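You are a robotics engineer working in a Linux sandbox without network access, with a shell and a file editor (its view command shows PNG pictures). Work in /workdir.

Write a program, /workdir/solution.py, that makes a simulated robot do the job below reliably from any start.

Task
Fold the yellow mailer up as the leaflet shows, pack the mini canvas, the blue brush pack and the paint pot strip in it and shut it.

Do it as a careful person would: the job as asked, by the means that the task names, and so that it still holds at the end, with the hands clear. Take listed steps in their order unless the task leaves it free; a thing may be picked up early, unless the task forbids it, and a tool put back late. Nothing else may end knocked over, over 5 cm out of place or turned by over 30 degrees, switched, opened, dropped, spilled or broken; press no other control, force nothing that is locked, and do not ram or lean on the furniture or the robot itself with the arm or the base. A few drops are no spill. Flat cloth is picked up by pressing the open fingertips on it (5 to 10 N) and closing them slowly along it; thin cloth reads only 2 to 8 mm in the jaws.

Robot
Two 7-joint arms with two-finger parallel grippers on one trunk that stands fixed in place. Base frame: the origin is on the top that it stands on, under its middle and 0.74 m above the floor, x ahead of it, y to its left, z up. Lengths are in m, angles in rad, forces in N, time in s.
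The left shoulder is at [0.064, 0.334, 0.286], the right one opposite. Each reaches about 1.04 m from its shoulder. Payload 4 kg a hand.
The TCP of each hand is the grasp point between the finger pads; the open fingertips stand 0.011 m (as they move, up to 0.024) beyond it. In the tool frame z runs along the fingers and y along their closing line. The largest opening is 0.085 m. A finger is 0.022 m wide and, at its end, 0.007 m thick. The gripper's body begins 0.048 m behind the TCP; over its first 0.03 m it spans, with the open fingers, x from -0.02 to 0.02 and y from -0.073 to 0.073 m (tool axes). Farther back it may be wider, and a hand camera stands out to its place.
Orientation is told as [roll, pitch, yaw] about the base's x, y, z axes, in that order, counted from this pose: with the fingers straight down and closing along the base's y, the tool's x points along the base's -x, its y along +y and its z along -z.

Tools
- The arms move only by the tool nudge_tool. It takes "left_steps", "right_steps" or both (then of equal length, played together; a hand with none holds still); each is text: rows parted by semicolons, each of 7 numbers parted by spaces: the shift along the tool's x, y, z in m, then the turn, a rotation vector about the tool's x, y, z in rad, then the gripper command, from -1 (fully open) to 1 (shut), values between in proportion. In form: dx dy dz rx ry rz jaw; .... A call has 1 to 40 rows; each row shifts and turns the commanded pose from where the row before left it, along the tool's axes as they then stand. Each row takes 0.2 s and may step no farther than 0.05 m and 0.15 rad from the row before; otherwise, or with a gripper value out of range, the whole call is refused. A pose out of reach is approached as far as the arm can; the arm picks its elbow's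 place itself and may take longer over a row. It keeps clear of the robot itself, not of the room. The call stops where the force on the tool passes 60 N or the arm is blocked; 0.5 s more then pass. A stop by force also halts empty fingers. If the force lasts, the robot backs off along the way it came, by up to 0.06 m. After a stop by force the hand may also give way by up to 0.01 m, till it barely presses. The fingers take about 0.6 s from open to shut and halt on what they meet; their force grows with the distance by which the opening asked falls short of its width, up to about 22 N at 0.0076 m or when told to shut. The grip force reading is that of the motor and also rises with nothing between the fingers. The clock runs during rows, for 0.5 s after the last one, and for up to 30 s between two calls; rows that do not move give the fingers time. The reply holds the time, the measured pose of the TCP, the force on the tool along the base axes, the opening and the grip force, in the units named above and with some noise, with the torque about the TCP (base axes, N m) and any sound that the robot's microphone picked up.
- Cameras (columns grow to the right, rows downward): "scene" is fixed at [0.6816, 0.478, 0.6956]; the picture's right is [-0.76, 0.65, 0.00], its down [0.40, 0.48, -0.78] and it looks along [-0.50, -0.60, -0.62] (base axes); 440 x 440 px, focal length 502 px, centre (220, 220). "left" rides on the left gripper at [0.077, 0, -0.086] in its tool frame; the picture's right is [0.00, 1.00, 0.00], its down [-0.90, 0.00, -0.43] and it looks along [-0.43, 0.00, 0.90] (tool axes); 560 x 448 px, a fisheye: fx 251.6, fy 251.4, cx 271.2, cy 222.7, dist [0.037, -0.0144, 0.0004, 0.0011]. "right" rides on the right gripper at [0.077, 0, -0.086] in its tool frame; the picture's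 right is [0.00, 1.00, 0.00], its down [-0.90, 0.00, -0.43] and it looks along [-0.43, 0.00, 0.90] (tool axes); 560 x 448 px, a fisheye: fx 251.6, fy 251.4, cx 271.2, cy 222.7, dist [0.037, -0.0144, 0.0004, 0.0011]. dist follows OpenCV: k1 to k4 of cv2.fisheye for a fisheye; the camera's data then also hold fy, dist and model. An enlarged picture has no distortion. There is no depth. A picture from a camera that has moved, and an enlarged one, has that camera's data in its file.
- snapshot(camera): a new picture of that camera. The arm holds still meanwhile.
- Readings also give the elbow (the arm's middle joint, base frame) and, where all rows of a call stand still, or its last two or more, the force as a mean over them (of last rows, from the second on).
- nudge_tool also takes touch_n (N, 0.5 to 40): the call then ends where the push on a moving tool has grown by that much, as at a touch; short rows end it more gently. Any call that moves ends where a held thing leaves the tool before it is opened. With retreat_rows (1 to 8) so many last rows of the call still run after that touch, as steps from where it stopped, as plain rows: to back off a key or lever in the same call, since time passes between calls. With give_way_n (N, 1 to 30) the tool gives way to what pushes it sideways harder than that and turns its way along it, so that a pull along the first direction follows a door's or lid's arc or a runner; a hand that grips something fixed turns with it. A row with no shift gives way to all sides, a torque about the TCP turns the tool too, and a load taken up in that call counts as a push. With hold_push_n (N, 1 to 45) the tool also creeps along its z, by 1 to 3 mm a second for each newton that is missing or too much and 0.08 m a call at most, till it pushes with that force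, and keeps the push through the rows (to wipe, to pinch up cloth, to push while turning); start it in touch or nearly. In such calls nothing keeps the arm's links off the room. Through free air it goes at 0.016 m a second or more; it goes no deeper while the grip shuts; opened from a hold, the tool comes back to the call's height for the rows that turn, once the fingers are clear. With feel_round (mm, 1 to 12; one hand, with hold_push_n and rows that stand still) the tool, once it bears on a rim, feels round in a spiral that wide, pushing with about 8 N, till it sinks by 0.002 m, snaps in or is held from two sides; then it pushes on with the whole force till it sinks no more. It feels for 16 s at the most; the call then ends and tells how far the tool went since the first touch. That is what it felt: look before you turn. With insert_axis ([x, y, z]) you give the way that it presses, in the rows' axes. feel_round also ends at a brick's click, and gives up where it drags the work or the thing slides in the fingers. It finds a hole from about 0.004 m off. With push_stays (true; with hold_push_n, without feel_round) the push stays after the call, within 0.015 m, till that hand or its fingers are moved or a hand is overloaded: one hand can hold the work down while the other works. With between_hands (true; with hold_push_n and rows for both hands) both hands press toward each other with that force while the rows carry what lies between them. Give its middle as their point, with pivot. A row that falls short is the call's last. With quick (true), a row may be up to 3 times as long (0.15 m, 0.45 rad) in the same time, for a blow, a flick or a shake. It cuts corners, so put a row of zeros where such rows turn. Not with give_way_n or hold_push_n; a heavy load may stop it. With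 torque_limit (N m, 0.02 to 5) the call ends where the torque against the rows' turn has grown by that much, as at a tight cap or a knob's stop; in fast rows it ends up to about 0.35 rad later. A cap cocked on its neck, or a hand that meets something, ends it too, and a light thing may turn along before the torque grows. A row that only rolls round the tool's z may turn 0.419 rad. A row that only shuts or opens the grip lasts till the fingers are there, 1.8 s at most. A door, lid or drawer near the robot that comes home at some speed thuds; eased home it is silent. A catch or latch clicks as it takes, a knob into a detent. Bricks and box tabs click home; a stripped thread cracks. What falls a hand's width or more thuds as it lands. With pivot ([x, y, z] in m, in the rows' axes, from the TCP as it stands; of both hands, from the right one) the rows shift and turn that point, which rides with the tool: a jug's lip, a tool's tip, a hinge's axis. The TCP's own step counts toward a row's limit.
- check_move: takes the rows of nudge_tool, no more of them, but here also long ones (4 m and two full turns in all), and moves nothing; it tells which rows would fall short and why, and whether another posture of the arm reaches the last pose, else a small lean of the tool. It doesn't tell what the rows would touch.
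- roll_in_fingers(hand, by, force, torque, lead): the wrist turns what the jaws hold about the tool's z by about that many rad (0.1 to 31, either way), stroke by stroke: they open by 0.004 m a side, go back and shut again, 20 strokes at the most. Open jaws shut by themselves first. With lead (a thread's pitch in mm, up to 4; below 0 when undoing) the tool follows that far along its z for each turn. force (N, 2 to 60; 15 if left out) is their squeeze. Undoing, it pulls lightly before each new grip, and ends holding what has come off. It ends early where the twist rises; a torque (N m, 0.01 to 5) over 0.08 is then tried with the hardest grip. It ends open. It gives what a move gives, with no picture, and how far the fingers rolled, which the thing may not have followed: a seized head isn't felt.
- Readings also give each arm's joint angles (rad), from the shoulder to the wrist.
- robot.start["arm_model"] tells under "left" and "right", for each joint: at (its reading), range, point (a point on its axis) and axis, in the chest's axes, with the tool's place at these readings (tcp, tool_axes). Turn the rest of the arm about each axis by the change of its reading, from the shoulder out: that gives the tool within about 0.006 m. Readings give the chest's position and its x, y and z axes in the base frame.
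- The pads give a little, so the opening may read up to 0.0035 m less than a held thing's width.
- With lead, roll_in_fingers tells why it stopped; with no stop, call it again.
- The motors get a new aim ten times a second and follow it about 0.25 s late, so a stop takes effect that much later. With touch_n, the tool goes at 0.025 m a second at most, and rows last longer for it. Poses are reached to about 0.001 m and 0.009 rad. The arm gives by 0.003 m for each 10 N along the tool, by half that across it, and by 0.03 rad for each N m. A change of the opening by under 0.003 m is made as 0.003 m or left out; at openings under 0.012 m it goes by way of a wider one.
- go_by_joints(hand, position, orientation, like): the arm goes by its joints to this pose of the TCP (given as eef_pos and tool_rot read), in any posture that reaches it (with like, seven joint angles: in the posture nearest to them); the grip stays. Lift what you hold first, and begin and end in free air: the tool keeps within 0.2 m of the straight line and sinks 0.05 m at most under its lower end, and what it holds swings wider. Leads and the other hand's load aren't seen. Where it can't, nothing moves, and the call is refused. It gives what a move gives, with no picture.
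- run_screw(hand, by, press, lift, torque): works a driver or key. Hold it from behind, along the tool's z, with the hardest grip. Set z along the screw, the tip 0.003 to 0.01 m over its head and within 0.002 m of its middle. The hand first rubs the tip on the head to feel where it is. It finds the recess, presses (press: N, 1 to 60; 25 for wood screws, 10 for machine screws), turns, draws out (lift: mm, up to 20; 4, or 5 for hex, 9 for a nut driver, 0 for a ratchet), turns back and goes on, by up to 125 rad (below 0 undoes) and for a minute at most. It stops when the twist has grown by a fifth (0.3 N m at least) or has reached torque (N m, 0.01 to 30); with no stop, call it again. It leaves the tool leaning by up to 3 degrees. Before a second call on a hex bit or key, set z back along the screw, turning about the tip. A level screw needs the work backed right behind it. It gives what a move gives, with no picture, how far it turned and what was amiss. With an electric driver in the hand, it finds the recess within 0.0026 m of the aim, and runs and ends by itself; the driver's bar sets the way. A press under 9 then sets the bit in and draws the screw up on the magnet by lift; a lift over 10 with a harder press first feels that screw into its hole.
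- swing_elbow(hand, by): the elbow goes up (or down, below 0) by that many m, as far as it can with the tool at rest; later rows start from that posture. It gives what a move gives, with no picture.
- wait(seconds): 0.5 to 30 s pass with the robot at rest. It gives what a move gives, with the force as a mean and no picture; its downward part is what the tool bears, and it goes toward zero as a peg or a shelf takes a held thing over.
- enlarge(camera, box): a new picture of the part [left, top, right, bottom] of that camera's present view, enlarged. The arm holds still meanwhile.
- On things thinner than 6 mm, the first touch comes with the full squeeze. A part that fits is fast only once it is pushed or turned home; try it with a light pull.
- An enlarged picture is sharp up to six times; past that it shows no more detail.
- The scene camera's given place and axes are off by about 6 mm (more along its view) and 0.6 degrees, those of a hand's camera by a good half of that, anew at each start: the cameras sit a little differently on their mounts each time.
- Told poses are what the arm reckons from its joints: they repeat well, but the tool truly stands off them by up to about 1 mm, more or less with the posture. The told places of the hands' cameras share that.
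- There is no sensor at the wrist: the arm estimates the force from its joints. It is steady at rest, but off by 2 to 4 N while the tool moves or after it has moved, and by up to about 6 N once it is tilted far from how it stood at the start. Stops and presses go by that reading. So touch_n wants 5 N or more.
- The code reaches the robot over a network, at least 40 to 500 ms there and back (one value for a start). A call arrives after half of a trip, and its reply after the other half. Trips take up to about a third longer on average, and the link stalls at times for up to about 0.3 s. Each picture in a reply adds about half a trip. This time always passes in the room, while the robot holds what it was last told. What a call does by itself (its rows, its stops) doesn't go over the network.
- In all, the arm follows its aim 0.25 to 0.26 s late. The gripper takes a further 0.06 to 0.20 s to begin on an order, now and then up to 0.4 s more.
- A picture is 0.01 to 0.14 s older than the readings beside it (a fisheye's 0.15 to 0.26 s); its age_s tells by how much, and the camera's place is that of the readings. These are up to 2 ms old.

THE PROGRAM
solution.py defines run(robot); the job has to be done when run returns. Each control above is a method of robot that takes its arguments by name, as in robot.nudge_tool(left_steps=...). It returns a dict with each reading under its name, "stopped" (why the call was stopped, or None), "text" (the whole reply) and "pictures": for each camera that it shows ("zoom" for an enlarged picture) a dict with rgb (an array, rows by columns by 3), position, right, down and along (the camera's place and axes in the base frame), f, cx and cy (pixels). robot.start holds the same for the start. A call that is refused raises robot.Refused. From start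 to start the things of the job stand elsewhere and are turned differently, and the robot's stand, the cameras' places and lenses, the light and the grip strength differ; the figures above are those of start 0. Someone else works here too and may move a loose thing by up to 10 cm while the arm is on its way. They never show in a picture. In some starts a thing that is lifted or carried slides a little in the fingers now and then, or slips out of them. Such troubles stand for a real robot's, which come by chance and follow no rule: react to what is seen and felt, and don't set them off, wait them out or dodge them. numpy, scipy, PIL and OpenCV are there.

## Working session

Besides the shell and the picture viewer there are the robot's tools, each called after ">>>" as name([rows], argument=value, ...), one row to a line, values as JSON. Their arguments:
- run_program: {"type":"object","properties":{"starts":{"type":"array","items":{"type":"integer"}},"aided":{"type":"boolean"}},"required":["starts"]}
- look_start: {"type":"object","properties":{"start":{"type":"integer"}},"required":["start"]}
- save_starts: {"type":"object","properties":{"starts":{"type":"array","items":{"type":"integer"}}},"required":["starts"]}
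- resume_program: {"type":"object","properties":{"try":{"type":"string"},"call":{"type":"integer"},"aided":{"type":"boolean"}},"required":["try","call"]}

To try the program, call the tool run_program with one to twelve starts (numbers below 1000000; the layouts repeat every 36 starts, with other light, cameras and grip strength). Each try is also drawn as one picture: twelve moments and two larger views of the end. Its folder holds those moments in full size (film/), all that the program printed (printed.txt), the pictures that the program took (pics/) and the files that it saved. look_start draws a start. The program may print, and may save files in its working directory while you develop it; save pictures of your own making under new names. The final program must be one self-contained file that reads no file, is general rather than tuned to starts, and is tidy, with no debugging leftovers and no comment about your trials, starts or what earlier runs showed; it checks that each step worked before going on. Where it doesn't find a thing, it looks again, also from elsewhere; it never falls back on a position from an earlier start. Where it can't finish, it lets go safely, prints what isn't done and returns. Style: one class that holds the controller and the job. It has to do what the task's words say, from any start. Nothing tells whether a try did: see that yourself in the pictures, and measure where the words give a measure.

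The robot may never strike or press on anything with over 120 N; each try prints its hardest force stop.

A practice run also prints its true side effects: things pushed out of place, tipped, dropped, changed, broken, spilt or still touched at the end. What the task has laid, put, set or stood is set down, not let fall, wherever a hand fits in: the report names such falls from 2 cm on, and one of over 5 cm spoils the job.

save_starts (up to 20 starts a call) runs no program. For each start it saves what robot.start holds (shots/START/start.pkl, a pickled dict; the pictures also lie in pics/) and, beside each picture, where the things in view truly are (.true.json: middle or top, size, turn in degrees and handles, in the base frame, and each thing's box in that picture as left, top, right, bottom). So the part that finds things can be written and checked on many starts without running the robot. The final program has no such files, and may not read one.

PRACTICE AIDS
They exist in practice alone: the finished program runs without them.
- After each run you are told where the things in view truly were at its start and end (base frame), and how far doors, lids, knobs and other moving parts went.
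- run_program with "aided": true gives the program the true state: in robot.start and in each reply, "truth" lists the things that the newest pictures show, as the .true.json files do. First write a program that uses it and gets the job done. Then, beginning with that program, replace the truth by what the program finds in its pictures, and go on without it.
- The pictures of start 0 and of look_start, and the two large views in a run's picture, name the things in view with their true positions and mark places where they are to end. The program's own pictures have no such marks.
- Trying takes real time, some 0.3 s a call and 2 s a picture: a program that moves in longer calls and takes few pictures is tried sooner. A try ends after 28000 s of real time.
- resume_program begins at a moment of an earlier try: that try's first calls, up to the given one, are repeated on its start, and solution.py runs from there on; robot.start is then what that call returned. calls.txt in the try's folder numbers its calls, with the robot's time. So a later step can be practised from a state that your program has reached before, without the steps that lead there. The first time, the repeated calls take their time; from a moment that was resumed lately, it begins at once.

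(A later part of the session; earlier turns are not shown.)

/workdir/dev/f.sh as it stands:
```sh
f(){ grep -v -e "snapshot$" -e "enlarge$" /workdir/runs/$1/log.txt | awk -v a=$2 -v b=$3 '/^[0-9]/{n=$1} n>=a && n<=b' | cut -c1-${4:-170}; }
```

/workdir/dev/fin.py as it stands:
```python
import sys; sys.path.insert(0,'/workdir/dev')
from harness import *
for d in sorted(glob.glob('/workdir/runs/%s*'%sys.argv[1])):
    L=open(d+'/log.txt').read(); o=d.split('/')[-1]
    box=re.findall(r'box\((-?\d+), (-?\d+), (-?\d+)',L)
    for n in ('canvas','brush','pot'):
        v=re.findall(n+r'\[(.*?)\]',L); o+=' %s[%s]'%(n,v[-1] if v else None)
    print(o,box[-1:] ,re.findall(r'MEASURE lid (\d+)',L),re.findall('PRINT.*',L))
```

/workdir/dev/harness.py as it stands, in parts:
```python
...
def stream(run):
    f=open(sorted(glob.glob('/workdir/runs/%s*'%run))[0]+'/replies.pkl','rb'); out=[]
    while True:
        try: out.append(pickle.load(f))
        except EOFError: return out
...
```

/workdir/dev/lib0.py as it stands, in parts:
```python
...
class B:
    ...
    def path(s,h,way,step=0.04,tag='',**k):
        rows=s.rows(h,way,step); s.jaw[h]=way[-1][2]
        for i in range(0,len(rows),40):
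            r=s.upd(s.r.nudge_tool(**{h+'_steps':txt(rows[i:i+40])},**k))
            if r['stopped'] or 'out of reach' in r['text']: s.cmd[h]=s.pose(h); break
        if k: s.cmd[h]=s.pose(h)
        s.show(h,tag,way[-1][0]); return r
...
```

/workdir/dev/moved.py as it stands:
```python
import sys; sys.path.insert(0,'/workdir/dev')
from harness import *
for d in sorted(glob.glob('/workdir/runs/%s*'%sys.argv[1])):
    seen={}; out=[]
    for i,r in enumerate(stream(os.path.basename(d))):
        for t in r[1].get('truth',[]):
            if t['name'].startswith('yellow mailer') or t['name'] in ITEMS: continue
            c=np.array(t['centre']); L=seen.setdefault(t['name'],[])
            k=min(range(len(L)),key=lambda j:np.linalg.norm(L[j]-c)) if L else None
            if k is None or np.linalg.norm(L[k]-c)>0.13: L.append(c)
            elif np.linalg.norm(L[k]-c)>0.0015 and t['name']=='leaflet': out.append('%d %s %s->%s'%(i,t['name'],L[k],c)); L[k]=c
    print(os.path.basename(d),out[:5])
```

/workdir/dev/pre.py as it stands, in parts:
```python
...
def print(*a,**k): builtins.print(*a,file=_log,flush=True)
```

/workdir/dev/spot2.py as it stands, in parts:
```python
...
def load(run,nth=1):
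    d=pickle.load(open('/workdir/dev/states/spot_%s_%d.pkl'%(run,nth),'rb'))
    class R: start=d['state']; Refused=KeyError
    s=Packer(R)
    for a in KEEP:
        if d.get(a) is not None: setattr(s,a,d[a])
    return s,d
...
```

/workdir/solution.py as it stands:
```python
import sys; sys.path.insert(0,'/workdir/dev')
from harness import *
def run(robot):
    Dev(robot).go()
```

```bash
cd /workdir; cp dev/final_v82.py solution.py; python dev/fin.py 084 2>&1 | cut -c1-200; python dev/moved.py 084 2>&1 | cut -c1-220; python dev/high.py 084 2>&1 | cut -c1-220; grep -H "PRINT\|MEASURE" runs/084_start*/log.txt | cut -c1-160 | head -20
```

```text
084_start465 canvas[301 -239 11 180 0] brush[299 -239 27 90 0] pot[303 -243 44 91 0] [('297', '-241', '90')] ['88', '88'] []
084_start472 canvas[297 -243 11 1 0] brush[296 -238 27 91 0] pot[298 -240 44 -89 0] [('295', '-241', '90')] ['89', '88'] []
084_start473 canvas[304 -243 11 0 0] brush[303 -242 27 -91 0] pot[302 -242 44 -90 0] [('298', '-244', '89')] ['91', '91'] []
084_start474 canvas[300 -238 11 0 0] brush[299 -240 27 89 0] pot[301 -238 44 91 0] [('297', '-240', '89')] ['91', '91'] []
084_start481 canvas[296 -237 11 179 0] brush[296 -237 27 -90 0] pot[296 -239 44 -91 0] [('293', '-240', '89')] ['89', '85'] []
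084_start482 canvas[299 -242 11 -179 0] brush[300 -241 27 -90 0] pot[297 -243 44 90 0] [('296', '-241', '89')] ['88', '85'] []
084_start483 canvas[300 -239 11 -1 0] brush[298 -242 27 -91 0] pot[296 -240 44 -91 0] [('296', '-242', '89')] ['89', '87'] []
084_start485 canvas[297 -239 11 1 0] brush[300 -238 27 -89 0] pot[301 -240 44 -89 0] [('297', '-241', '91')] ['91', '88'] []
084_start508 canvas[300 -237 11 1 0] brush[300 -240 27 91 0] pot[302 -236 44 -89 0] [('296', '-240', '89')] ['89', '89'] []
084_start510 canvas[301 -243 11 -1 0] brush[299 -247 27 89 0] pot[304 -246 44 90 0] [('299', '-244', '89')] ['90', '88'] []
084_start465 []
084_start472 []
084_start473 []
084_start474 ['385 leaflet [ 0.413 -0.72   0.133]->[ 0.414 -0.724  0.133]']
084_start481 []
084_start482 []
084_start483 []
084_start485 []
084_start508 []
084_start510 ['386 leaflet [ 0.413 -0.72   0.133]->[ 0.416 -0.719  0.133]']
084_start465 33 SLIP (465, 0.07, 'row 18')
084_start473 5 SLIP (487, 0.13, 'row 9')
084_start474 6 SLIP (451, 0.05, 'row 1')
084_start508 4 SLIP (67, 0.07, 'row 11')
runs/084_start465/log.txt:MEASURE ('back ear', 1) 89 true 89.7 [0, 3628, 3345, 3056, 2645, 2066, 1405, 661, 312, 128, 0, 160, 365, 524]
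runs/084_start465/log.txt:MEASURE front 85 true 86.1 [0, 19540, 18957, 17402, 14778, 11392, 7301, 2740, 989, 179, 184, 986, 2086, 3773]
runs/084_start465/log.txt:MEASURE ('front ear', -1) 88 true 90.1 [0, 392, 421, 411, 376, 321, 258, 182, 111, 39, 0, 46, 125, 157]
runs/084_start465/log.txt:MEASURE ('back ear', -1) 90 true 90.6 [0, 4811, 4902, 4711, 4278, 3604, 2724, 1688, 1025, 498, 0, 494, 920, 1275]
runs/084_start465/log.txt:MEASURE ('outer', -1) 44 true 45.1 [0, 13723, 10070, 5574, 3367, 521, 609, 2183, 3656, 4738, 5467, 6159, 6436, 6629]
runs/084_start465/log.txt:MEASURE ('front ear', 1) 90 true 89.2 [2, 909, 753, 579, 414, 257, 99, 0, 6, 6, 2, 2, 2, 2]
runs/084_start465/log.txt:MEASURE ('outer', 1) 46 true 45.6 [0, 13851, 10447, 5867, 2351, 629, 485, 2201, 2826, 3234, 3377, 3424, 3241, 2989]
runs/084_start465/log.txt:MEASURE ('wing', -1) 97 true 97.7 [0, 4973, 3855, 2551, 1506, 859, 839, 661, 460, 275, 61, 24, 144, 229]
runs/084_start465/log.txt:MEASURE ('wing', 1) 98 true 97.5 [0, 2624, 1988, 1262, 777, 781, 735, 544, 524, 368, 146, 1, 127, 241]
runs/084_start465/log.txt:MEASURE tuck 57 true 56.2 [8, 7978, 8131, 8213, 7142, 4909, 1476, 0, 736, 1074, 1130, 916, 736, 872]
runs/084_start465/log.txt:MEASURE lid 88 true 91.1 [126, 24179, 24345, 20971, 12941, 9423, 9090, 7644, 5216, 2058, 58, 44, 13, 0]
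runs/084_start465/log.txt:MEASURE lid 88 true 91.1 [40, 17666, 17055, 14765, 11523, 9020, 6820, 4976, 3238, 1239, 6, 0, 0, 0]
runs/084_start472/log.txt:MEASURE ('back ear', 1) 90 true 89.9 [1, 4920, 3782, 2962, 2261, 1450, 743, 125, 0, 2, 1, 1, 44, 966]
runs/084_start472/log.txt:MEASURE front 85 true 86.5 [0, 18553, 17338, 15710, 13455, 10372, 6619, 2506, 815, 143, 208, 994, 1900, 3307]
runs/084_start472/log.txt:MEASURE ('front ear', -1) 90 true 91.0 [4, 1029, 809, 590, 374, 176, 16, 5, 5, 5, 4, 1, 0, 0]
runs/084_start472/log.txt:MEASURE ('back ear', -1) 88 true 90.7 [0, 5503, 5164, 4655, 3934, 3042, 2034, 1207, 732, 307, 0, 543, 1060, 1246]
runs/084_start472/log.txt:MEASURE ('outer', -1) 46 true 45.9 [0, 17438, 13280, 8133, 4419, 1555, 851, 2606, 3599, 4164, 4379, 4467, 4247, 3875]
runs/084_start472/log.txt:MEASURE ('front ear', 1) 90 true 89.3 [0, 10, 60, 115, 142, 133, 103, 69, 35, 8, 0, 0, 0, 0]
runs/084_start472/log.txt:MEASURE ('outer', 1) 45 true 45.3 [0, 12179, 8802, 4435, 2142, 567, 102, 1318, 2586, 3786, 4974, 6120, 6918, 7223]
runs/084_start472/log.txt:MEASURE ('wing', -1) 99 true 98.0 [18, 2894, 2253, 1598, 1114, 1125, 1193, 1057, 810, 647, 359, 0, 199, 416]
```

```bash
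cd /workdir; . dev/f.sh; f 084_start474 378 388 200; echo; f 084_start510 382 388 200; grep -h "PRINT" runs/084_start*/log.txt | head; python - <<'E'
import pickle
r=pickle.load(open('/workdir/runs/084_start474/replies.pkl','rb')) if False else None
E
cat dev/moved.py
```

```text
378 754 slide<bring R tip[1 -65 41] e[1 0 0] F[0 -1 0] w40.0 box(301, -239, 90, 0)
379 756 rise<slide R tip[1 -64 177] e[1 0 0] F[1 0 1] w40.0
FIT slide<bring<pack 246 [-1.5 -0.2 -0.2] rwt 92/88 riw 88/91
383 761 hover<park L tip[762 -47 309] e[1 0 1] F[0 2 -2] w84.7
384 762 rise<hover R tip[1 -64 297] e[-1 -1 -1] F[1 -1 -1] w40.0
385 767 hover<park R tip[-279 -49 309] e[0 0 1] F[1 0 1] w85.0
386 767 reaches<reaches check_move ['every row is in reach']
CHOSE left [0.458 0.334 0.023] ((0, 0, 0),) n 12 top 0.32
387 770 pick<stow L tip[575 -156 309] e[1 0 1] F[0 1 -1] w84.7
388 779 pick<stow L tip[574 -157 109] e[-1 -1 1] F[0 2 0] w84.7
FIND mini canvas 1.34 [458. 334.   0.] [-1. -2.  0.]

384 813 hover<park L tip[761 -50 311] e[0 2 2] F[0 0 1] w85.0
385 814 rise<hover R tip[1 -65 297] e[0 -1 -1] F[0 -2 -2] w40.0
386 820 hover<park R tip[-280 -48 309] e[0 0 1] F[0 -1 -1] w85.0
387 820 reaches<reaches check_move ['every row is in reach']
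CHOSE left [0.462 0.334 0.023] ((0, 0, 0),) n 12 top 0.32
388 822 pick<stow L tip[574 -163 308] e[0 0 -1] F[1 1 0] w85.0
import sys; sys.path.insert(0,'/workdir/dev')
from harness import *
for d in sorted(glob.glob('/workdir/runs/%s*'%sys.argv[1])):
    seen={}; out=[]
    for i,r in enumerate(stream(os.path.basename(d))):
        for t in r[1].get('truth',[]):
            if t['name'].startswith('yellow mailer') or t['name'] in ITEMS: continue
            c=np.array(t['centre']); L=seen.setdefault(t['name'],[])
            k=min(range(len(L)),key=lambda j:np.linalg.norm(L[j]-c)) if L else None
            if k is None or np.linalg.norm(L[k]-c)>0.13: L.append(c)
            elif np.linalg.norm(L[k]-c)>0.0015 and t['name']=='leaflet': out.append('%d %s %s->%s'%(i,t['name'],L[k],c)); L[k]=c
    print(os.path.basename(d),out[:5])
```

```bash
cd /workdir; python - <<'E'
import sys; sys.path.insert(0,'/workdir/dev')
from harness import *
for run in ('084_start474','084_start510','084_start465'):
    last=None; out=[]
    for i,r in enumerate(stream(run)):
        for t in r[1].get('truth',[]):
            if t['name']=='leaflet' and (t['centre'][1]<0 or run.endswith('465')):
                if last is None: print({k:v for k,v in t.items()})
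                out.append((i,tuple(t['centre'][:2]),t.get('turn')))
                last=t
    prev=None
    for k,o in enumerate(out):
        if prev is None or o[1]!=prev[1]: print(run,'from',prev,'to',o)
        prev=o
E
grep -n "sites\|SITES" runs/084_start474/log.txt | head -3; awk '$1>=100 && $1<=385' runs/084_start474/log.txt | grep -E "^[0-9]+ " | awk '{print $1,$3,$4}' | awk '{k=$2" "$3; if(k!=p)printf "%s:%s ", $1,k; p=k}' | cut -c1-2500
```

```text
{'name': 'leaflet', 'centre': [0.413, -0.72, 0.133], 'size': [0.42, 0.193, 0.265], 'yaw': -90.0, 'tilt': 0, 'foot_top_z': [0.0, 0.265]}
084_start474 from None to (3, (0.413, -0.72), None)
084_start474 from (212, (0.413, -0.72), None) to (385, (0.414, -0.724), None)
{'name': 'leaflet', 'centre': [0.413, -0.72, 0.133], 'size': [0.42, 0.193, 0.265], 'yaw': -90.0, 'tilt': 0, 'foot_top_z': [0.0, 0.265]}
084_start510 from None to (2, (0.413, -0.72), None)
084_start510 from (266, (0.413, -0.72), None) to (386, (0.416, -0.719), None)
{'name': 'leaflet', 'centre': [0.435, 0.295, 0.133], 'size': [0.42, 0.193, 0.265], 'yaw': -86.0, 'tilt': 0, 'foot_top_z': [0.0, 0.265]}
084_start465 from None to (0, (0.435, 0.295), None)
084_start465 from (45, (0.435, 0.295), None) to (45, (0.463, -1.07), None)
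084_start465 from (45, (0.463, -1.07), None) to (46, (0.435, 0.295), None)
084_start465 from (46, (0.435, 0.295), None) to (46, (0.463, -1.07), None)
084_start465 from (46, (0.463, -1.07), None) to (47, (0.435, 0.295), None)
084_start465 from (47, (0.435, 0.295), None) to (47, (0.463, -1.07), None)
084_start465 from (47, (0.463, -1.07), None) to (48, (0.435, 0.295), None)
084_start465 from (48, (0.435, 0.295), None) to (48, (0.463, -1.07), None)
084_start465 from (48, (0.463, -1.07), None) to (49, (0.435, 0.295), None)
084_start465 from (49, (0.435, 0.295), None) to (49, (0.463, -1.07), None)
084_start465 from (49, (0.463, -1.07), None) to (50, (0.435, 0.295), None)
084_start465 from (50, (0.435, 0.295), None) to (50, (0.463, -1.07), None)
084_start465 from (50, (0.463, -1.07), None) to (51, (0.435, 0.295), None)
084_start465 from (164, (0.435, 0.295), None) to (264, (0.436, 0.295), None)
084_start465 from (380, (0.436, 0.295), None) to (380, (0.463, -1.07), None)
084_start465 from (380, (0.463, -1.07), None) to (381, (0.436, 0.295), None)
084_start465 from (381, (0.436, 0.295), None) to (381, (0.463, -1.07), None)
084_start465 from (381, (0.463, -1.07), None) to (382, (0.436, 0.295), None)
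084_start465 from (382, (0.436, 0.295), None) to (382, (0.463, -1.07), None)
084_start465 from (382, (0.463, -1.07), None) to (383, (0.436, 0.295), None)
084_start465 from (383, (0.436, 0.295), None) to (383, (0.463, -1.07), None)
084_start465 from (383, (0.463, -1.07), None) to (384, (0.436, 0.295), None)
084_start465 from (384, (0.436, 0.295), None) to (384, (0.463, -1.07), None)
084_start465 from (384, (0.463, -1.07), None) to (385, (0.436, 0.295), None)
084_start465 from (385, (0.436, 0.295), None) to (385, (0.463, -1.07), None)
084_start465 from (385, (0.463, -1.07), None) to (386, (0.436, 0.295), None)
084_start465 from (386, (0.436, 0.295), None) to (386, (0.463, -1.07), None)
084_start465 from (386, (0.463, -1.07), None) to (387, (0.436, 0.295), None)
084_start465 from (387, (0.436, 0.295), None) to (387, (0.463, -1.07), None)
084_start465 from (387, (0.463, -1.07), None) to (388, (0.436, 0.295), None)
084_start465 from (388, (0.436, 0.295), None) to (388, (0.463, -1.07), None)
084_start465 from (388, (0.463, -1.07), None) to (389, (0.436, 0.295), None)
084_start465 from (389, (0.436, 0.295), None) to (389, (0.463, -1.07), None)
084_start465 from (389, (0.463, -1.07), None) to (390, (0.436, 0.295), None)
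100:drag<fold snapshot 101:drag<fold enlarge 102:approach<drag R 103:approach<drag snapshot 105:approach<drag enlarge 106:approach<drag R 107:press<drag R 108:drag<fold R 109:rise<drag R 110:drag<fold snapshot 112:drag<fold enlarge 113:approach<drag R 114:approach<drag snapshot 116:approach<drag enlarge 117:approach<drag R 118:press<drag R 119:drag<fold R 120:rise<drag R 121:drag<fold snapshot 123:drag<fold enlarge 124:rise<hover R 125:hover<park R 126:approach<drag L 127:raise_elbow<approach swing_elbow 128:approach<drag snapshot 130:approach<drag enlarge 131:approach<drag L 132:press<drag L 133:drag<fold L 134:rise<drag L 135:drag<fold snapshot 137:drag<fold enlarge 138:rise<hover L 139:hover<withdraw L 140:hover<withdraw R 141:clear<fold snapshot 143:clear<fold enlarge 144:approach<hold_down L 145:approach<hold_down snapshot 147:approach<hold_down enlarge 148:approach<hold_down L 149:press<hold_down L 150:approach<lift_edge R 151:approach<lift_edge snapshot 153:approach<lift_edge enlarge 154:approach<lift_edge R 155:lift_edge<fold_back_ear R 157:overbend<fold_back_ear R 158:overbend<fold_back_ear wait 159:overbend<fold_back_ear R 160:fold_back_ear<turn_round R 161:rise<turn_round R 162:measure<measure snapshot 164:measure<measure enlarge 165:rise<hover L 166:hover<park L 167:approach<slide R 168:approach<slide snapshot 170:approach<slide enlarge 171:approach<slide R 172:pinch<slide R 173:slide<turn_round R 176:rise<slide R 177:slide<turn_round snapshot 179:slide<turn_round enlarge 180:rise<hover R 181:hover<withdraw R 182:unwind<hover go_by_joints 183:approach<hold_down L 185:raise_elbow<approach swing_elbow 186:approach<hold_down snapshot 188:approach<hold_down enlarge 189:approach<hold_down L 190:press<hold_down L 191:approach<lift_edge R 192:approach<lift_edge snapshot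 194:approach<lift_edge enlarge 195:approach<lift_edge R 196:lift_edge<fold_front_wall R 198:overbend<fold_front_wall R 199:overbend<fold_front_wall wait 200:overbend<fold_front_wall R 201:rise<fold_tray R 202:measure<measure snapshot 204:measure<measure enlarge 205:rise<hover R 206:hover<withdraw R 207:rise<hover L 208:hover<withdraw L 210:bring<fold_tray snapshot 212:bring<fold_tray enlarge 213:approach<hold_down L 214:approach<hold_down snapshot 216:approach<hold_down enlarge 217:approach<hold_down L 218:press<hold_down L 219:approach<fold_front_ear R 220:approach<fold_front_ear snapshot 222:approach<fold_front_ear enlarge 223:approach<fold_front_ear R 224:pinch<fold_front_ear R 225:
```

>>> run_program(starts=[462,463,464,466,467,468,469,470,471,475,476,477])

```text
start 462: the program ran to its end; ended at 8166 s after 3008 calls; force stops 0; side effects: none; picture: runs/085_start462/film.png
truly, at the start (base frame, m): yellow mailer middle [0.201, -0.171, 0.002], turned 71.0 degrees; mini canvas middle [0.06, 0.161, 0.008], turned -119.0 degrees; yellow mailer inside top [0.197, -0.169, 0.003], turned 71.0 degrees; blue brush pack middle [0.324, -0.505, 0.008], turned 75.0 degrees; paint pot strip middle [0.294, 0.168, 0.009], turned -70.0 degrees; yellow mailer right front ear middle [0.337, -0.08, 0.002], turned to -0.0 degrees (shut 90.0, open 0.0); yellow mailer right wall top middle [0.259, 0.002, 0.002], turned to 0.0 degrees (shut 90.0, open 0.0); yellow mailer right inner wall middle [0.272, 0.04, 0.002], turned to 0.0 degrees (shut 90.0, open 0.0); yellow mailer right outer wall middle [0.246, -0.037, 0.002], turned to -0.0 degrees (shut 90.0, open 0.0); yellow mailer front wall middle [0.297, -0.203, 0.002], turned to 0.0 degrees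 (shut 90.0, open 0.0); yellow mailer right back ear middle [0.147, -0.017, 0.002], turned to 0.0 degrees (shut 90.0, open 0.0); yellow mailer back wall middle [0.105, -0.138, 0.002], turned to -0.0 degrees (shut 90.0, open 0.0); yellow mailer left front ear middle [0.255, -0.325, 0.002], turned to -0.0 degrees (shut 90.0, open 0.0); yellow mailer right lid wing middle [0.048, 0.007, 0.002], turned to 0.0 degrees (shut 90.0, open 0.0); yellow mailer left outer wall middle [0.156, -0.304, 0.002], turned to -0.0 degrees (shut 90.0, open 0.0)
truly, at the end (base frame, m): yellow mailer middle [0.301, -0.24, 0.002], turned 90.0 degrees; mini canvas middle [0.303, -0.239, 0.011], turned 1.0 degrees; yellow mailer inside top [0.297, -0.24, 0.003], turned 90.0 degrees; blue brush pack middle [0.251, -0.495, 0.008], turned 75.0 degrees; paint pot strip middle [0.32, 0.296, 0.009], turned -45.0 degrees; yellow mailer left lid wing middle [0.236, -0.361, 0.139], turned to 0.2 degrees (shut 90.0, open 0.0); yellow mailer tuck flap middle [0.234, -0.24, 0.235], turned to -0.0 degrees (shut 90.0, open 0.0); yellow mailer left wall top middle [0.301, -0.341, 0.077], turned to 90.2 degrees (shut 90.0, open 0.0); yellow mailer lid middle [0.236, -0.24, 0.139], turned to -0.2 degrees (shut 90.0, open 0.0); yellow mailer left back ear middle [0.266, -0.341, 0.038], turned to 89.6 degrees (shut 90.0, open 0.0); yellow mailer left outer wall middle [0.301, -0.344, 0.039], turned to 89.6 degrees (shut 90.0, open 0.0); yellow mailer left inner wall middle [0.301, -0.337, 0.04], turned to 89.3 degrees (shut 90.0, open 0.0); yellow mailer back wall middle [0.237, -0.24, 0.039], turned to 89.5 degrees (shut 90.0, open 0.0); yellow mailer front wall middle [0.365, -0.24, 0.039], turned to 90.4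 degrees (shut 90.0, open 0.0); canvas ledge middle [0.206, 0.735, 0.011], turned 0.0 degrees; yellow mailer right lid wing middle [0.236, -0.12, 0.139], turned to 0.1 degrees (shut 90.0, open 0.0)
truly, parts that move: yellow mailer right front ear turns from 90 (shut) to 0 (open) degrees: -0 at the start, -27.6 to 156.3 on the way, 89.6 at the end; yellow mailer right wall top turns from 90 (shut) to 0 (open) degrees: 0 at the start, 0 to 90 on the way, 89.1 at the end; yellow mailer right inner wall turns from 90 (shut) to 0 (open) degrees: 0 at the start, 0 to 123.4 on the way, 90.4 at the end; yellow mailer right outer wall turns from 90 (shut) to 0 (open) degrees: -0 at the start, -0 to 90.4 on the way, 89.6 at the end; yellow mailer front wall turns from 90 (shut) to 0 (open) degrees: 0 at the start, 0 to 146.5 on the way, 90.4 at the end; yellow mailer right back ear turns from 90 (shut) to 0 (open) degrees: 0 at the start, 0 to 164.9 on the way, 89.6 at the end; yellow mailer back wall turns from 90 (shut) to 0 (open) degrees: -0 at the start, -0 to 89.5 on the way, 89.5 at the end; yellow mailer left front ear turns from 90 (shut) to 0 (open) degrees: -0 at the start, -27.6 to 156.4 on the way, 89.6 at the end
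Trying again: the blue brush pack could not be picked up.
Trying again: the blue brush pack could not be picked up.
Trying again: the blue brush pack could not be picked up.
Trying again: the blue brush pack could not be picked up.
Trying again: the blue brush pack could not be picked up.
Trying again: the blue brush pack could not be picked up.
Trying again: the blue brush pack could not be picked up.
Trying again: the blue brush pack could not be picked up.
Trying again: the blue brush pack could not be picked up.
Not done: packing the three things, shutting it (the blue brush pack could not be packed).

start 463: the program ran to its end; ended at 1166 s after 529 calls; force stops 0; side effects: none; picture: runs/085_start463/film.png
truly, at the start (base frame, m): yellow mailer middle [0.127, -0.155, 0.002], turned 85.0 degrees; mini canvas middle [0.131, 0.158, 0.008], turned -170.0 degrees; yellow mailer inside top [0.123, -0.155, 0.003], turned 85.0 degrees; blue brush pack middle [0.304, -0.531, 0.008], turned -13.0 degrees; paint pot strip middle [0.258, 0.148, 0.009], turned -35.0 degrees; yellow mailer right front ear middle [0.238, -0.035, 0.002], turned to -0.0 degrees (shut 90.0, open 0.0); yellow mailer front wall middle [0.228, -0.164, 0.002], turned to 0.0 degrees (shut 90.0, open 0.0)
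truly, at the end (base frame, m): yellow mailer middle [0.296, -0.243, 0.002], turned 89.0 degrees; yellow mailer right wall top middle [0.297, -0.143, 0.077], turned to 89.1 degrees (shut 90.0, open 0.0); yellow mailer left wall top middle [0.295, -0.343, 0.077], turned to 88.7 degrees (shut 90.0, open 0.0); yellow mailer right outer wall middle [0.297, -0.139, 0.039], turned to 89.6 degrees (shut 90.0, open 0.0); yellow mailer right inner wall middle [0.297, -0.146, 0.04], turned to 90.3 degrees (shut 90.0, open 0.0); yellow mailer left outer wall middle [0.295, -0.346, 0.039], turned to 89.6 degrees (shut 90.0, open 0.0); yellow mailer right lid wing middle [0.296, -0.156, 0.046], turned to 99.6 degrees (shut 90.0, open 0.0); yellow mailer left lid wing middle [0.294, -0.331, 0.046], turned to 96.7 degrees (shut 90.0, open 0.0); yellow mailer left inner wall middle [0.295, -0.339, 0.04], turned to 90.8 degrees (shut 90.0, open 0.0); yellow mailer lid middle [0.296, -0.243, 0.074], turned to 91.2 degrees (shut 90.0, open 0.0); yellow mailer front wall middle [0.36, -0.243, 0.039], turned to 89.4 degrees (shut 90.0, open 0.0); yellow mailer tuck flap middle [0.357, -0.243, 0.038], turned to 88.4 degrees (shut 90.0, open 0.0); yellow mailer back wall middle [0.233, -0.242, 0.039], turned to 90.9 degrees (shut 90.0, open 0.0)
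truly, parts that move: yellow mailer right front ear turns from 90 (shut) to 0 (open) degrees: -0 at the start, -27 to 156.1 on the way, 89.7 at the end; yellow mailer front wall turns from 90 (shut) to 0 (open) degrees: 0 at the start, 0 to 146.3 on the way, 89.4 at the end; yellow mailer left front ear turns from 90 (shut) to 0 (open) degrees: -0 at the start, -27 to 156.4 on the way, 89.6 at the end; yellow mailer left inner wall turns from 90 (shut) to 0 (open) degrees: 0 at the start, 0 to 122.1 on the way, 90.8 at the end; yellow mailer left wall top turns from 90 (shut) to 0 (open) degrees: 0 at the start, 0 to 90.4 on the way, 88.7 at the end; yellow mailer right inner wall turns from 90 (shut) to 0 (open) degrees: 0 at the start, 0 to 124.4 on the way, 90.3 at the end; yellow mailer right wall top turns from 90 (shut) to 0 (open) degrees: 0 at the start, 0 to 90.9 on the way, 89.1 at the end; yellow mailer right outer wall turns from 90 (shut) to 0 (open) degrees: -0 at the start, -0 to 90.4 on the way, 89.6 at the end

start 464: the program ran to its end; ended at 1184 s after 602 calls; force stops 0; side effects: none; picture: runs/085_start464/film.png
truly, at the start (base frame, m): yellow mailer middle [0.16, -0.15, 0.002], turned 122.0 degrees; mini canvas middle [0.118, 0.229, 0.008], turned 98.0 degrees; yellow mailer inside top [0.157, -0.152, 0.003], turned 122.0 degrees; blue brush pack middle [0.232, -0.545, 0.008], turned 25.0 degrees; paint pot strip middle [0.315, 0.161, 0.009], turned -165.0 degrees; yellow mailer left inner wall middle [0.278, -0.338, 0.002], turned to 0.0 degrees (shut 90.0, open 0.0); yellow mailer left wall top middle [0.257, -0.304, 0.002], turned to 0.0 degrees (shut 90.0, open 0.0); yellow mailer left outer wall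 middle [0.235, -0.27, 0.002], turned to -0.0 degrees (shut 90.0, open 0.0); yellow mailer left back ear middle [0.144, -0.313, 0.002], turned to 0.0 degrees (shut 90.0, open 0.0)
truly, at the end (base frame, m): yellow mailer right wall top middle [0.296, -0.141, 0.077], turned to 87.8 degrees (shut 90.0, open 0.0); yellow mailer left wall top middle [0.298, -0.341, 0.077], turned to 89.1 degrees (shut 90.0, open 0.0); yellow mailer right outer wall middle [0.296, -0.137, 0.039], turned to 89.6 degrees (shut 90.0, open 0.0); yellow mailer left outer wall middle [0.298, -0.344, 0.039], turned to 89.6 degrees (shut 90.0, open 0.0); yellow mailer right inner wall middle [0.296, -0.144, 0.04], turned to 91.6 degrees (shut 90.0, open 0.0); yellow mailer right lid wing middle [0.294, -0.153, 0.046], turned to 98.6 degrees (shut 90.0, open 0.0); yellow mailer left inner wall middle [0.298, -0.337, 0.04], turned to 90.3 degrees (shut 90.0, open 0.0); yellow mailer left lid wing middle [0.297, -0.328, 0.046], turned to 99.2 degrees (shut 90.0, open 0.0); yellow mailer lid middle [0.296, -0.241, 0.074], turned to 91.3 degrees (shut 90.0, open 0.0); yellow mailer front wall middle [0.361, -0.24, 0.039], turned to 89.6 degrees (shut 90.0, open 0.0); yellow mailer tuck flap middle [0.358, -0.24, 0.038], turned to 88.3 degrees (shut 90.0, open 0.0); yellow mailer back wall middle [0.233, -0.242, 0.039], turned to 90.8 degrees (shut 90.0, open 0.0)
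truly, parts that move: yellow mailer left inner wall turns from 90 (shut) to 0 (open) degrees: 0 at the start, 0 to 123.3 on the way, 90.3 at the end; yellow mailer left wall top turns from 90 (shut) to 0 (open) degrees: 0 at the start, 0 to 90.8 on the way, 89.1 at the end; yellow mailer left outer wall turns from 90 (shut) to 0 (open) degrees: -0 at the start, -0 to 90.4 on the way, 89.6 at the end; yellow mailer left back ear turns from 90 (shut) to 0 (open) degrees: 0 at the start, 0 to 164 on the way, 89.6 at the end; yellow mailer left front ear turns from 90 (shut) to 0 (open) degrees: -0 at the start, -25.2 to 157 on the way, 89.6 at the end; yellow mailer right front ear turns from 90 (shut) to 0 (open) degrees: -0 at the start, -25.2 to 156.2 on the way, 89.7 at the end; yellow mailer front wall turns from 90 (shut) to 0 (open) degrees: 0 at the start, 0 to 145.7 on the way, 89.6 at the end; yellow mailer right outer wall turns from 90 (shut) to 0 (open) degrees: -0 at the start, -0 to 90.4 on the way, 89.6 at the end

start 466: the program ran to its end; ended at 865 s after 487 calls; force stops 0; side effects: none; picture: runs/085_start466/film.png
truly, at the start (base frame, m): yellow mailer middle [0.298, -0.131, 0.002], turned 67.0 degrees; mini canvas middle [0.297, 0.24, 0.008], turned 157.0 degrees; yellow mailer inside top [0.294, -0.13, 0.003], turned 67.0 degrees; blue brush pack middle [0.213, -0.508, 0.008], turned 101.0 degrees; paint pot strip middle [0.075, 0.154, 0.009], turned 6.0 degrees; yellow mailer right wall top middle [0.369, 0.036, 0.002], turned to 0.0 degrees (shut 90.0, open 0.0); yellow mailer right outer wall middle [0.353, -0.002, 0.002], turned to -0.0 degrees (shut 90.0, open 0.0); yellow mailer right inner wall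 middle [0.385, 0.073, 0.002], turned to 0.0 degrees (shut 90.0, open 0.0); yellow mailer right front ear middle [0.44, -0.052, 0.002], turned to -0.0 degrees (shut 90.0, open 0.0); yellow mailer right back ear middle [0.256, 0.027, 0.002], turned to 0.0 degrees (shut 90.0, open 0.0); yellow mailer front wall middle [0.391, -0.171, 0.002], turned to 0.0 degrees (shut 90.0, open 0.0); yellow mailer back wall middle [0.204, -0.091, 0.002], turned to -0.0 degrees (shut 90.0, open 0.0); yellow mailer right lid wing middle [0.159, 0.058, 0.002], turned to 0.0 degrees (shut 90.0, open 0.0); yellow mailer left front ear middle [0.339, -0.289, 0.002], turned to -0.0 degrees (shut 90.0, open 0.0); yellow mailer lid middle [0.112, -0.052, 0.002], turned to -0.0 degrees (shut 90.0, open 0.0); yellow mailer left outer wall middle [0.243, -0.261, 0.002], turned to -0.0 degrees (shut 90.0, open 0.0)
truly, at the end (base frame, m): yellow mailer middle [0.295, -0.239, 0.002], turned 90.0 degrees; yellow mailer right wall top middle [0.295, -0.139, 0.077], turned to 87.2 degrees (shut 90.0, open 0.0); yellow mailer left wall top middle [0.295, -0.339, 0.077], turned to 88.4 degrees (shut 90.0, open 0.0); yellow mailer left front ear middle [0.33, -0.339, 0.038], turned to 89.6 degrees (shut 90.0, open 0.0); yellow mailer right outer wall middle [0.295, -0.136, 0.039], turned to 89.6 degrees (shut 90.0, open 0.0); yellow mailer left outer wall middle [0.295, -0.343, 0.039], turned to 89.6 degrees (shut 90.0, open 0.0); yellow mailer right inner wall middle [0.295, -0.143, 0.04], turned to 92.3 degrees (shut 90.0, open 0.0); yellow mailer right lid wing middle [0.293, -0.151, 0.046], turned to 97.5 degrees (shut 90.0, open 0.0); yellow mailer left inner wall middle [0.295, -0.336, 0.04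], turned to 91.0 degrees (shut 90.0, open 0.0); yellow mailer left lid wing middle [0.293, -0.327, 0.046], turned to 98.0 degrees (shut 90.0, open 0.0); yellow mailer lid middle [0.294, -0.239, 0.074], turned to 91.3 degrees (shut 90.0, open 0.0); yellow mailer front wall middle [0.359, -0.239, 0.039], turned to 89.5 degrees (shut 90.0, open 0.0); yellow mailer tuck flap middle [0.356, -0.239, 0.038], turned to 88.3 degrees (shut 90.0, open 0.0); yellow mailer back wall middle [0.231, -0.239, 0.039], turned to 90.8 degrees (shut 90.0, open 0.0)
truly, parts that move: yellow mailer right wall top turns from 90 (shut) to 0 (open) degrees: 0 at the start, 0 to 88.7 on the way, 87.2 at the end; yellow mailer right outer wall turns from 90 (shut) to 0 (open) degrees: -0 at the start, -0 to 90.4 on the way, 89.6 at the end; yellow mailer right inner wall turns from 90 (shut) to 0 (open) degrees: 0 at the start, 0 to 123.4 on the way, 92.3 at the end; yellow mailer right front ear turns from 90 (shut) to 0 (open) degrees: -0 at the start, -27.9 to 156 on the way, 89.6 at the end; yellow mailer right back ear turns from 90 (shut) to 0 (open) degrees: 0 at the start, 0 to 165.2 on the way, 89.6 at the end; yellow mailer front wall turns from 90 (shut) to 0 (open) degrees: 0 at the start, 0 to 147 on the way, 89.5 at the end; yellow mailer back wall turns from 90 (shut) to 0 (open) degrees: -0 at the start, -0 to 90.8 on the way, 90.8 at the end; yellow mailer right lid wing turns from 90 (shut) to 0 (open) degrees: 0 at the start, 0 to 169.8 on the way, 97.5 at the end

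start 467: the program ran to its end; ended at 1058 s after 525 calls; force stops 0; side effects: none; picture: runs/085_start467/film.png
truly, at the start (base frame, m): yellow mailer middle [0.236, -0.227, 0.002], turned 60.0 degrees; mini canvas middle [0.339, 0.202, 0.008], turned -130.0 degrees; yellow mailer inside top [0.233, -0.225, 0.003], turned 60.0 degrees; blue brush pack middle [0.226, -0.562, 0.008], turned 56.0 degrees; paint pot strip middle [0.252, 0.035, 0.009], turned -154.0 degrees; yellow mailer right inner wall middle [0.346, -0.034, 0.002], turned to 0.0 degrees (shut 90.0, open 0.0); yellow mailer right front ear middle [0.387, -0.165, 0.002], turned to -0.0 degrees (shut 90.0, open 0.0); yellow mailer left front ear middle [0.259, -0.389, 0.002], turned to -0.0 degrees (shut 90.0, open 0.0); yellow mailer right wall top middle [0.326, -0.069, 0.002], turned to 0.0 degrees (shut 90.0, open 0.0); yellow mailer right outer wall middle [0.306, -0.105, 0.002], turned to -0.0 degrees (shut 90.0, open 0.0); yellow mailer front wall middle [0.324, -0.277, 0.002], turned to 0.0 degrees (shut 90.0, open 0.0)
truly, at the end (base frame, m): yellow mailer middle [0.293, -0.24, 0.002], turned 90.0 degrees; yellow mailer right wall top middle [0.293, -0.14, 0.077], turned to 89.8 degrees (shut 90.0, open 0.0); yellow mailer left wall top middle [0.293, -0.34, 0.077], turned to 89.3 degrees (shut 90.0, open 0.0); yellow mailer right outer wall middle [0.293, -0.136, 0.039], turned to 89.6 degrees (shut 90.0, open 0.0); yellow mailer left outer wall middle [0.293, -0.344, 0.039], turned to 89.6 degrees (shut 90.0, open 0.0); yellow mailer right inner wall middle [0.293, -0.144, 0.04], turned to 89.7 degrees (shut 90.0, open 0.0); yellow mailer right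 lid wing middle [0.292, -0.152, 0.046], turned to 98.2 degrees (shut 90.0, open 0.0); yellow mailer left lid wing middle [0.292, -0.328, 0.046], turned to 97.7 degrees (shut 90.0, open 0.0); yellow mailer left inner wall middle [0.293, -0.336, 0.04], turned to 90.2 degrees (shut 90.0, open 0.0); yellow mailer lid middle [0.293, -0.24, 0.074], turned to 91.2 degrees (shut 90.0, open 0.0); yellow mailer front wall middle [0.358, -0.24, 0.039], turned to 89.4 degrees (shut 90.0, open 0.0); yellow mailer tuck flap middle [0.355, -0.24, 0.038], turned to 88.5 degrees (shut 90.0, open 0.0); yellow mailer back wall middle [0.23, -0.24, 0.039], turned to 90.9 degrees (shut 90.0, open 0.0)
truly, parts that move: yellow mailer right inner wall turns from 90 (shut) to 0 (open) degrees: 0 at the start, 0 to 123.5 on the way, 89.7 at the end; yellow mailer right front ear turns from 90 (shut) to 0 (open) degrees: -0 at the start, -27.9 to 155.9 on the way, 89.6 at the end; yellow mailer left front ear turns from 90 (shut) to 0 (open) degrees: -0 at the start, -27.9 to 156.2 on the way, 89.6 at the end; yellow mailer right wall top turns from 90 (shut) to 0 (open) degrees: 0 at the start, 0 to 91.4 on the way, 89.8 at the end; yellow mailer right outer wall turns from 90 (shut) to 0 (open) degrees: -0 at the start, -0 to 90.4 on the way, 89.6 at the end; yellow mailer front wall turns from 90 (shut) to 0 (open) degrees: 0 at the start, 0 to 147.1 on the way, 89.4 at the end; yellow mailer left wall top turns from 90 (shut) to 0 (open) degrees: 0 at the start, 0 to 91.2 on the way, 89.3 at the end; yellow mailer left inner wall turns from 90 (shut) to 0 (open) degrees: 0 at the start, 0 to 122.2 on the way, 90.2 at the end

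start 468: the program ran to its end; ended at 1264 s after 575 calls; force stops 0; side effects: none; picture: runs/085_start468/film.png
truly, at the start (base frame, m): yellow mailer middle [0.253, -0.16, 0.002], turned 97.0 degrees; mini canvas middle [0.065, 0.102, 0.008], turned 143.0 degrees; yellow mailer inside top [0.249, -0.16, 0.003], turned 97.0 degrees; blue brush pack middle [0.238, -0.532, 0.008], turned -179.0 degrees; paint pot strip middle [0.295, 0.196, 0.009], turned -57.0 degrees; yellow mailer left inner wall middle [0.281, -0.38, 0.002], turned to 0.0 degrees (shut 90.0, open 0.0); yellow mailer right front ear middle [0.336, -0.019, 0.002], turned to -0.0 degrees (shut 90.0, open 0.0); yellow mailer left wall top middle [0.276, -0.34, 0.002], turned to 0.0 degrees (shut 90.0, open 0.0); yellow mailer left front ear middle [0.368, -0.275, 0.002], turned to -0.0 degrees (shut 90.0, open 0.0); yellow mailer front wall middle [0.353, -0.147, 0.002], turned to 0.0 degrees (shut 90.0, open 0.0); yellow mailer right outer wall middle [0.235, -0.02, 0.002], turned to -0.0 degrees (shut 90.0, open 0.0); yellow mailer right wall top middle [0.23, 0.021, 0.002], turned to 0.0 degrees (shut 90.0, open 0.0); yellow mailer left outer wall middle [0.271, -0.3, 0.002], turned to -0.0 degrees (shut 90.0, open 0.0); yellow mailer right inner wall middle [0.225, 0.061, 0.002], turned to 0.0 degrees (shut 90.0, open 0.0); yellow mailer right back ear middle [0.137, -0.045, 0.002], turned to 0.0 degrees (shut 90.0, open 0.0); yellow mailer back wall middle [0.152, -0.173, 0.002], turned to -0.0 degrees (shut 90.0, open 0.0)
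truly, at the end (base frame, m): yellow mailer middle [0.298, -0.241, 0.002], turned 88.0 degrees; yellow mailer right wall top middle [0.301, -0.14, 0.077], turned to 88.7 degrees (shut 90.0, open 0.0); yellow mailer left wall top middle [0.296, -0.341, 0.077], turned to 88.5 degrees (shut 90.0, open 0.0); yellow mailer right outer wall middle [0.301, -0.137, 0.039], turned to 89.6 degrees (shut 90.0, open 0.0); yellow mailer left outer wall middle [0.296, -0.344, 0.039], turned to 89.6 degrees (shut 90.0, open 0.0); yellow mailer right inner wall middle [0.301, -0.144, 0.04], turned to 90.7 degrees (shut 90.0, open 0.0); yellow mailer right lid wing middle [0.3, -0.153, 0.046], turned to 99.2 degrees (shut 90.0, open 0.0); yellow mailer left inner wall middle [0.296, -0.337, 0.04], turned to 90.9 degrees (shut 90.0, open 0.0); yellow mailer left lid wing middle [0.295, -0.328, 0.046], turned to 99.5 degrees (shut 90.0, open 0.0); yellow mailer lid middle [0.298, -0.241, 0.074], turned to 91.2 degrees (shut 90.0, open 0.0); yellow mailer front wall middle [0.363, -0.242, 0.039], turned to 89.4 degrees (shut 90.0, open 0.0); yellow mailer tuck flap middle [0.36, -0.242, 0.038], turned to 88.5 degrees (shut 90.0, open 0.0); yellow mailer back wall middle [0.235, -0.239, 0.039], turned to 90.9 degrees (shut 90.0, open 0.0)
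truly, parts that move: yellow mailer left inner wall turns from 90 (shut) to 0 (open) degrees: 0 at the start, 0 to 121.6 on the way, 90.9 at the end; yellow mailer right front ear turns from 90 (shut) to 0 (open) degrees: -0 at the start, -24.1 to 155.2 on the way, 89.7 at the end; yellow mailer left wall top turns from 90 (shut) to 0 (open) degrees: 0 at the start, 0 to 90.3 on the way, 88.5 at the end; yellow mailer left front ear turns from 90 (shut) to 0 (open) degrees: -0 at the start, -24.1 to 155.7 on the way, 89.6 at the end; yellow mailer front wall turns from 90 (shut) to 0 (open) degrees: 0 at the start, 0 to 145.3 on the way, 89.4 at the end; yellow mailer right outer wall turns from 90 (shut) to 0 (open) degrees: -0 at the start, -0 to 90.4 on the way, 89.6 at the end; yellow mailer right wall top turns from 90 (shut) to 0 (open) degrees: 0 at the start, 0 to 90.4 on the way, 88.7 at the end; yellow mailer left outer wall turns from 90 (shut) to 0 (open) degrees: -0 at the start, -0 to 90.4 on the way, 89.6 at the end

start 469: the program ran to its end; ended at 1101 s after 524 calls; force stops 0; side effects: none; picture: runs/085_start469/film.png
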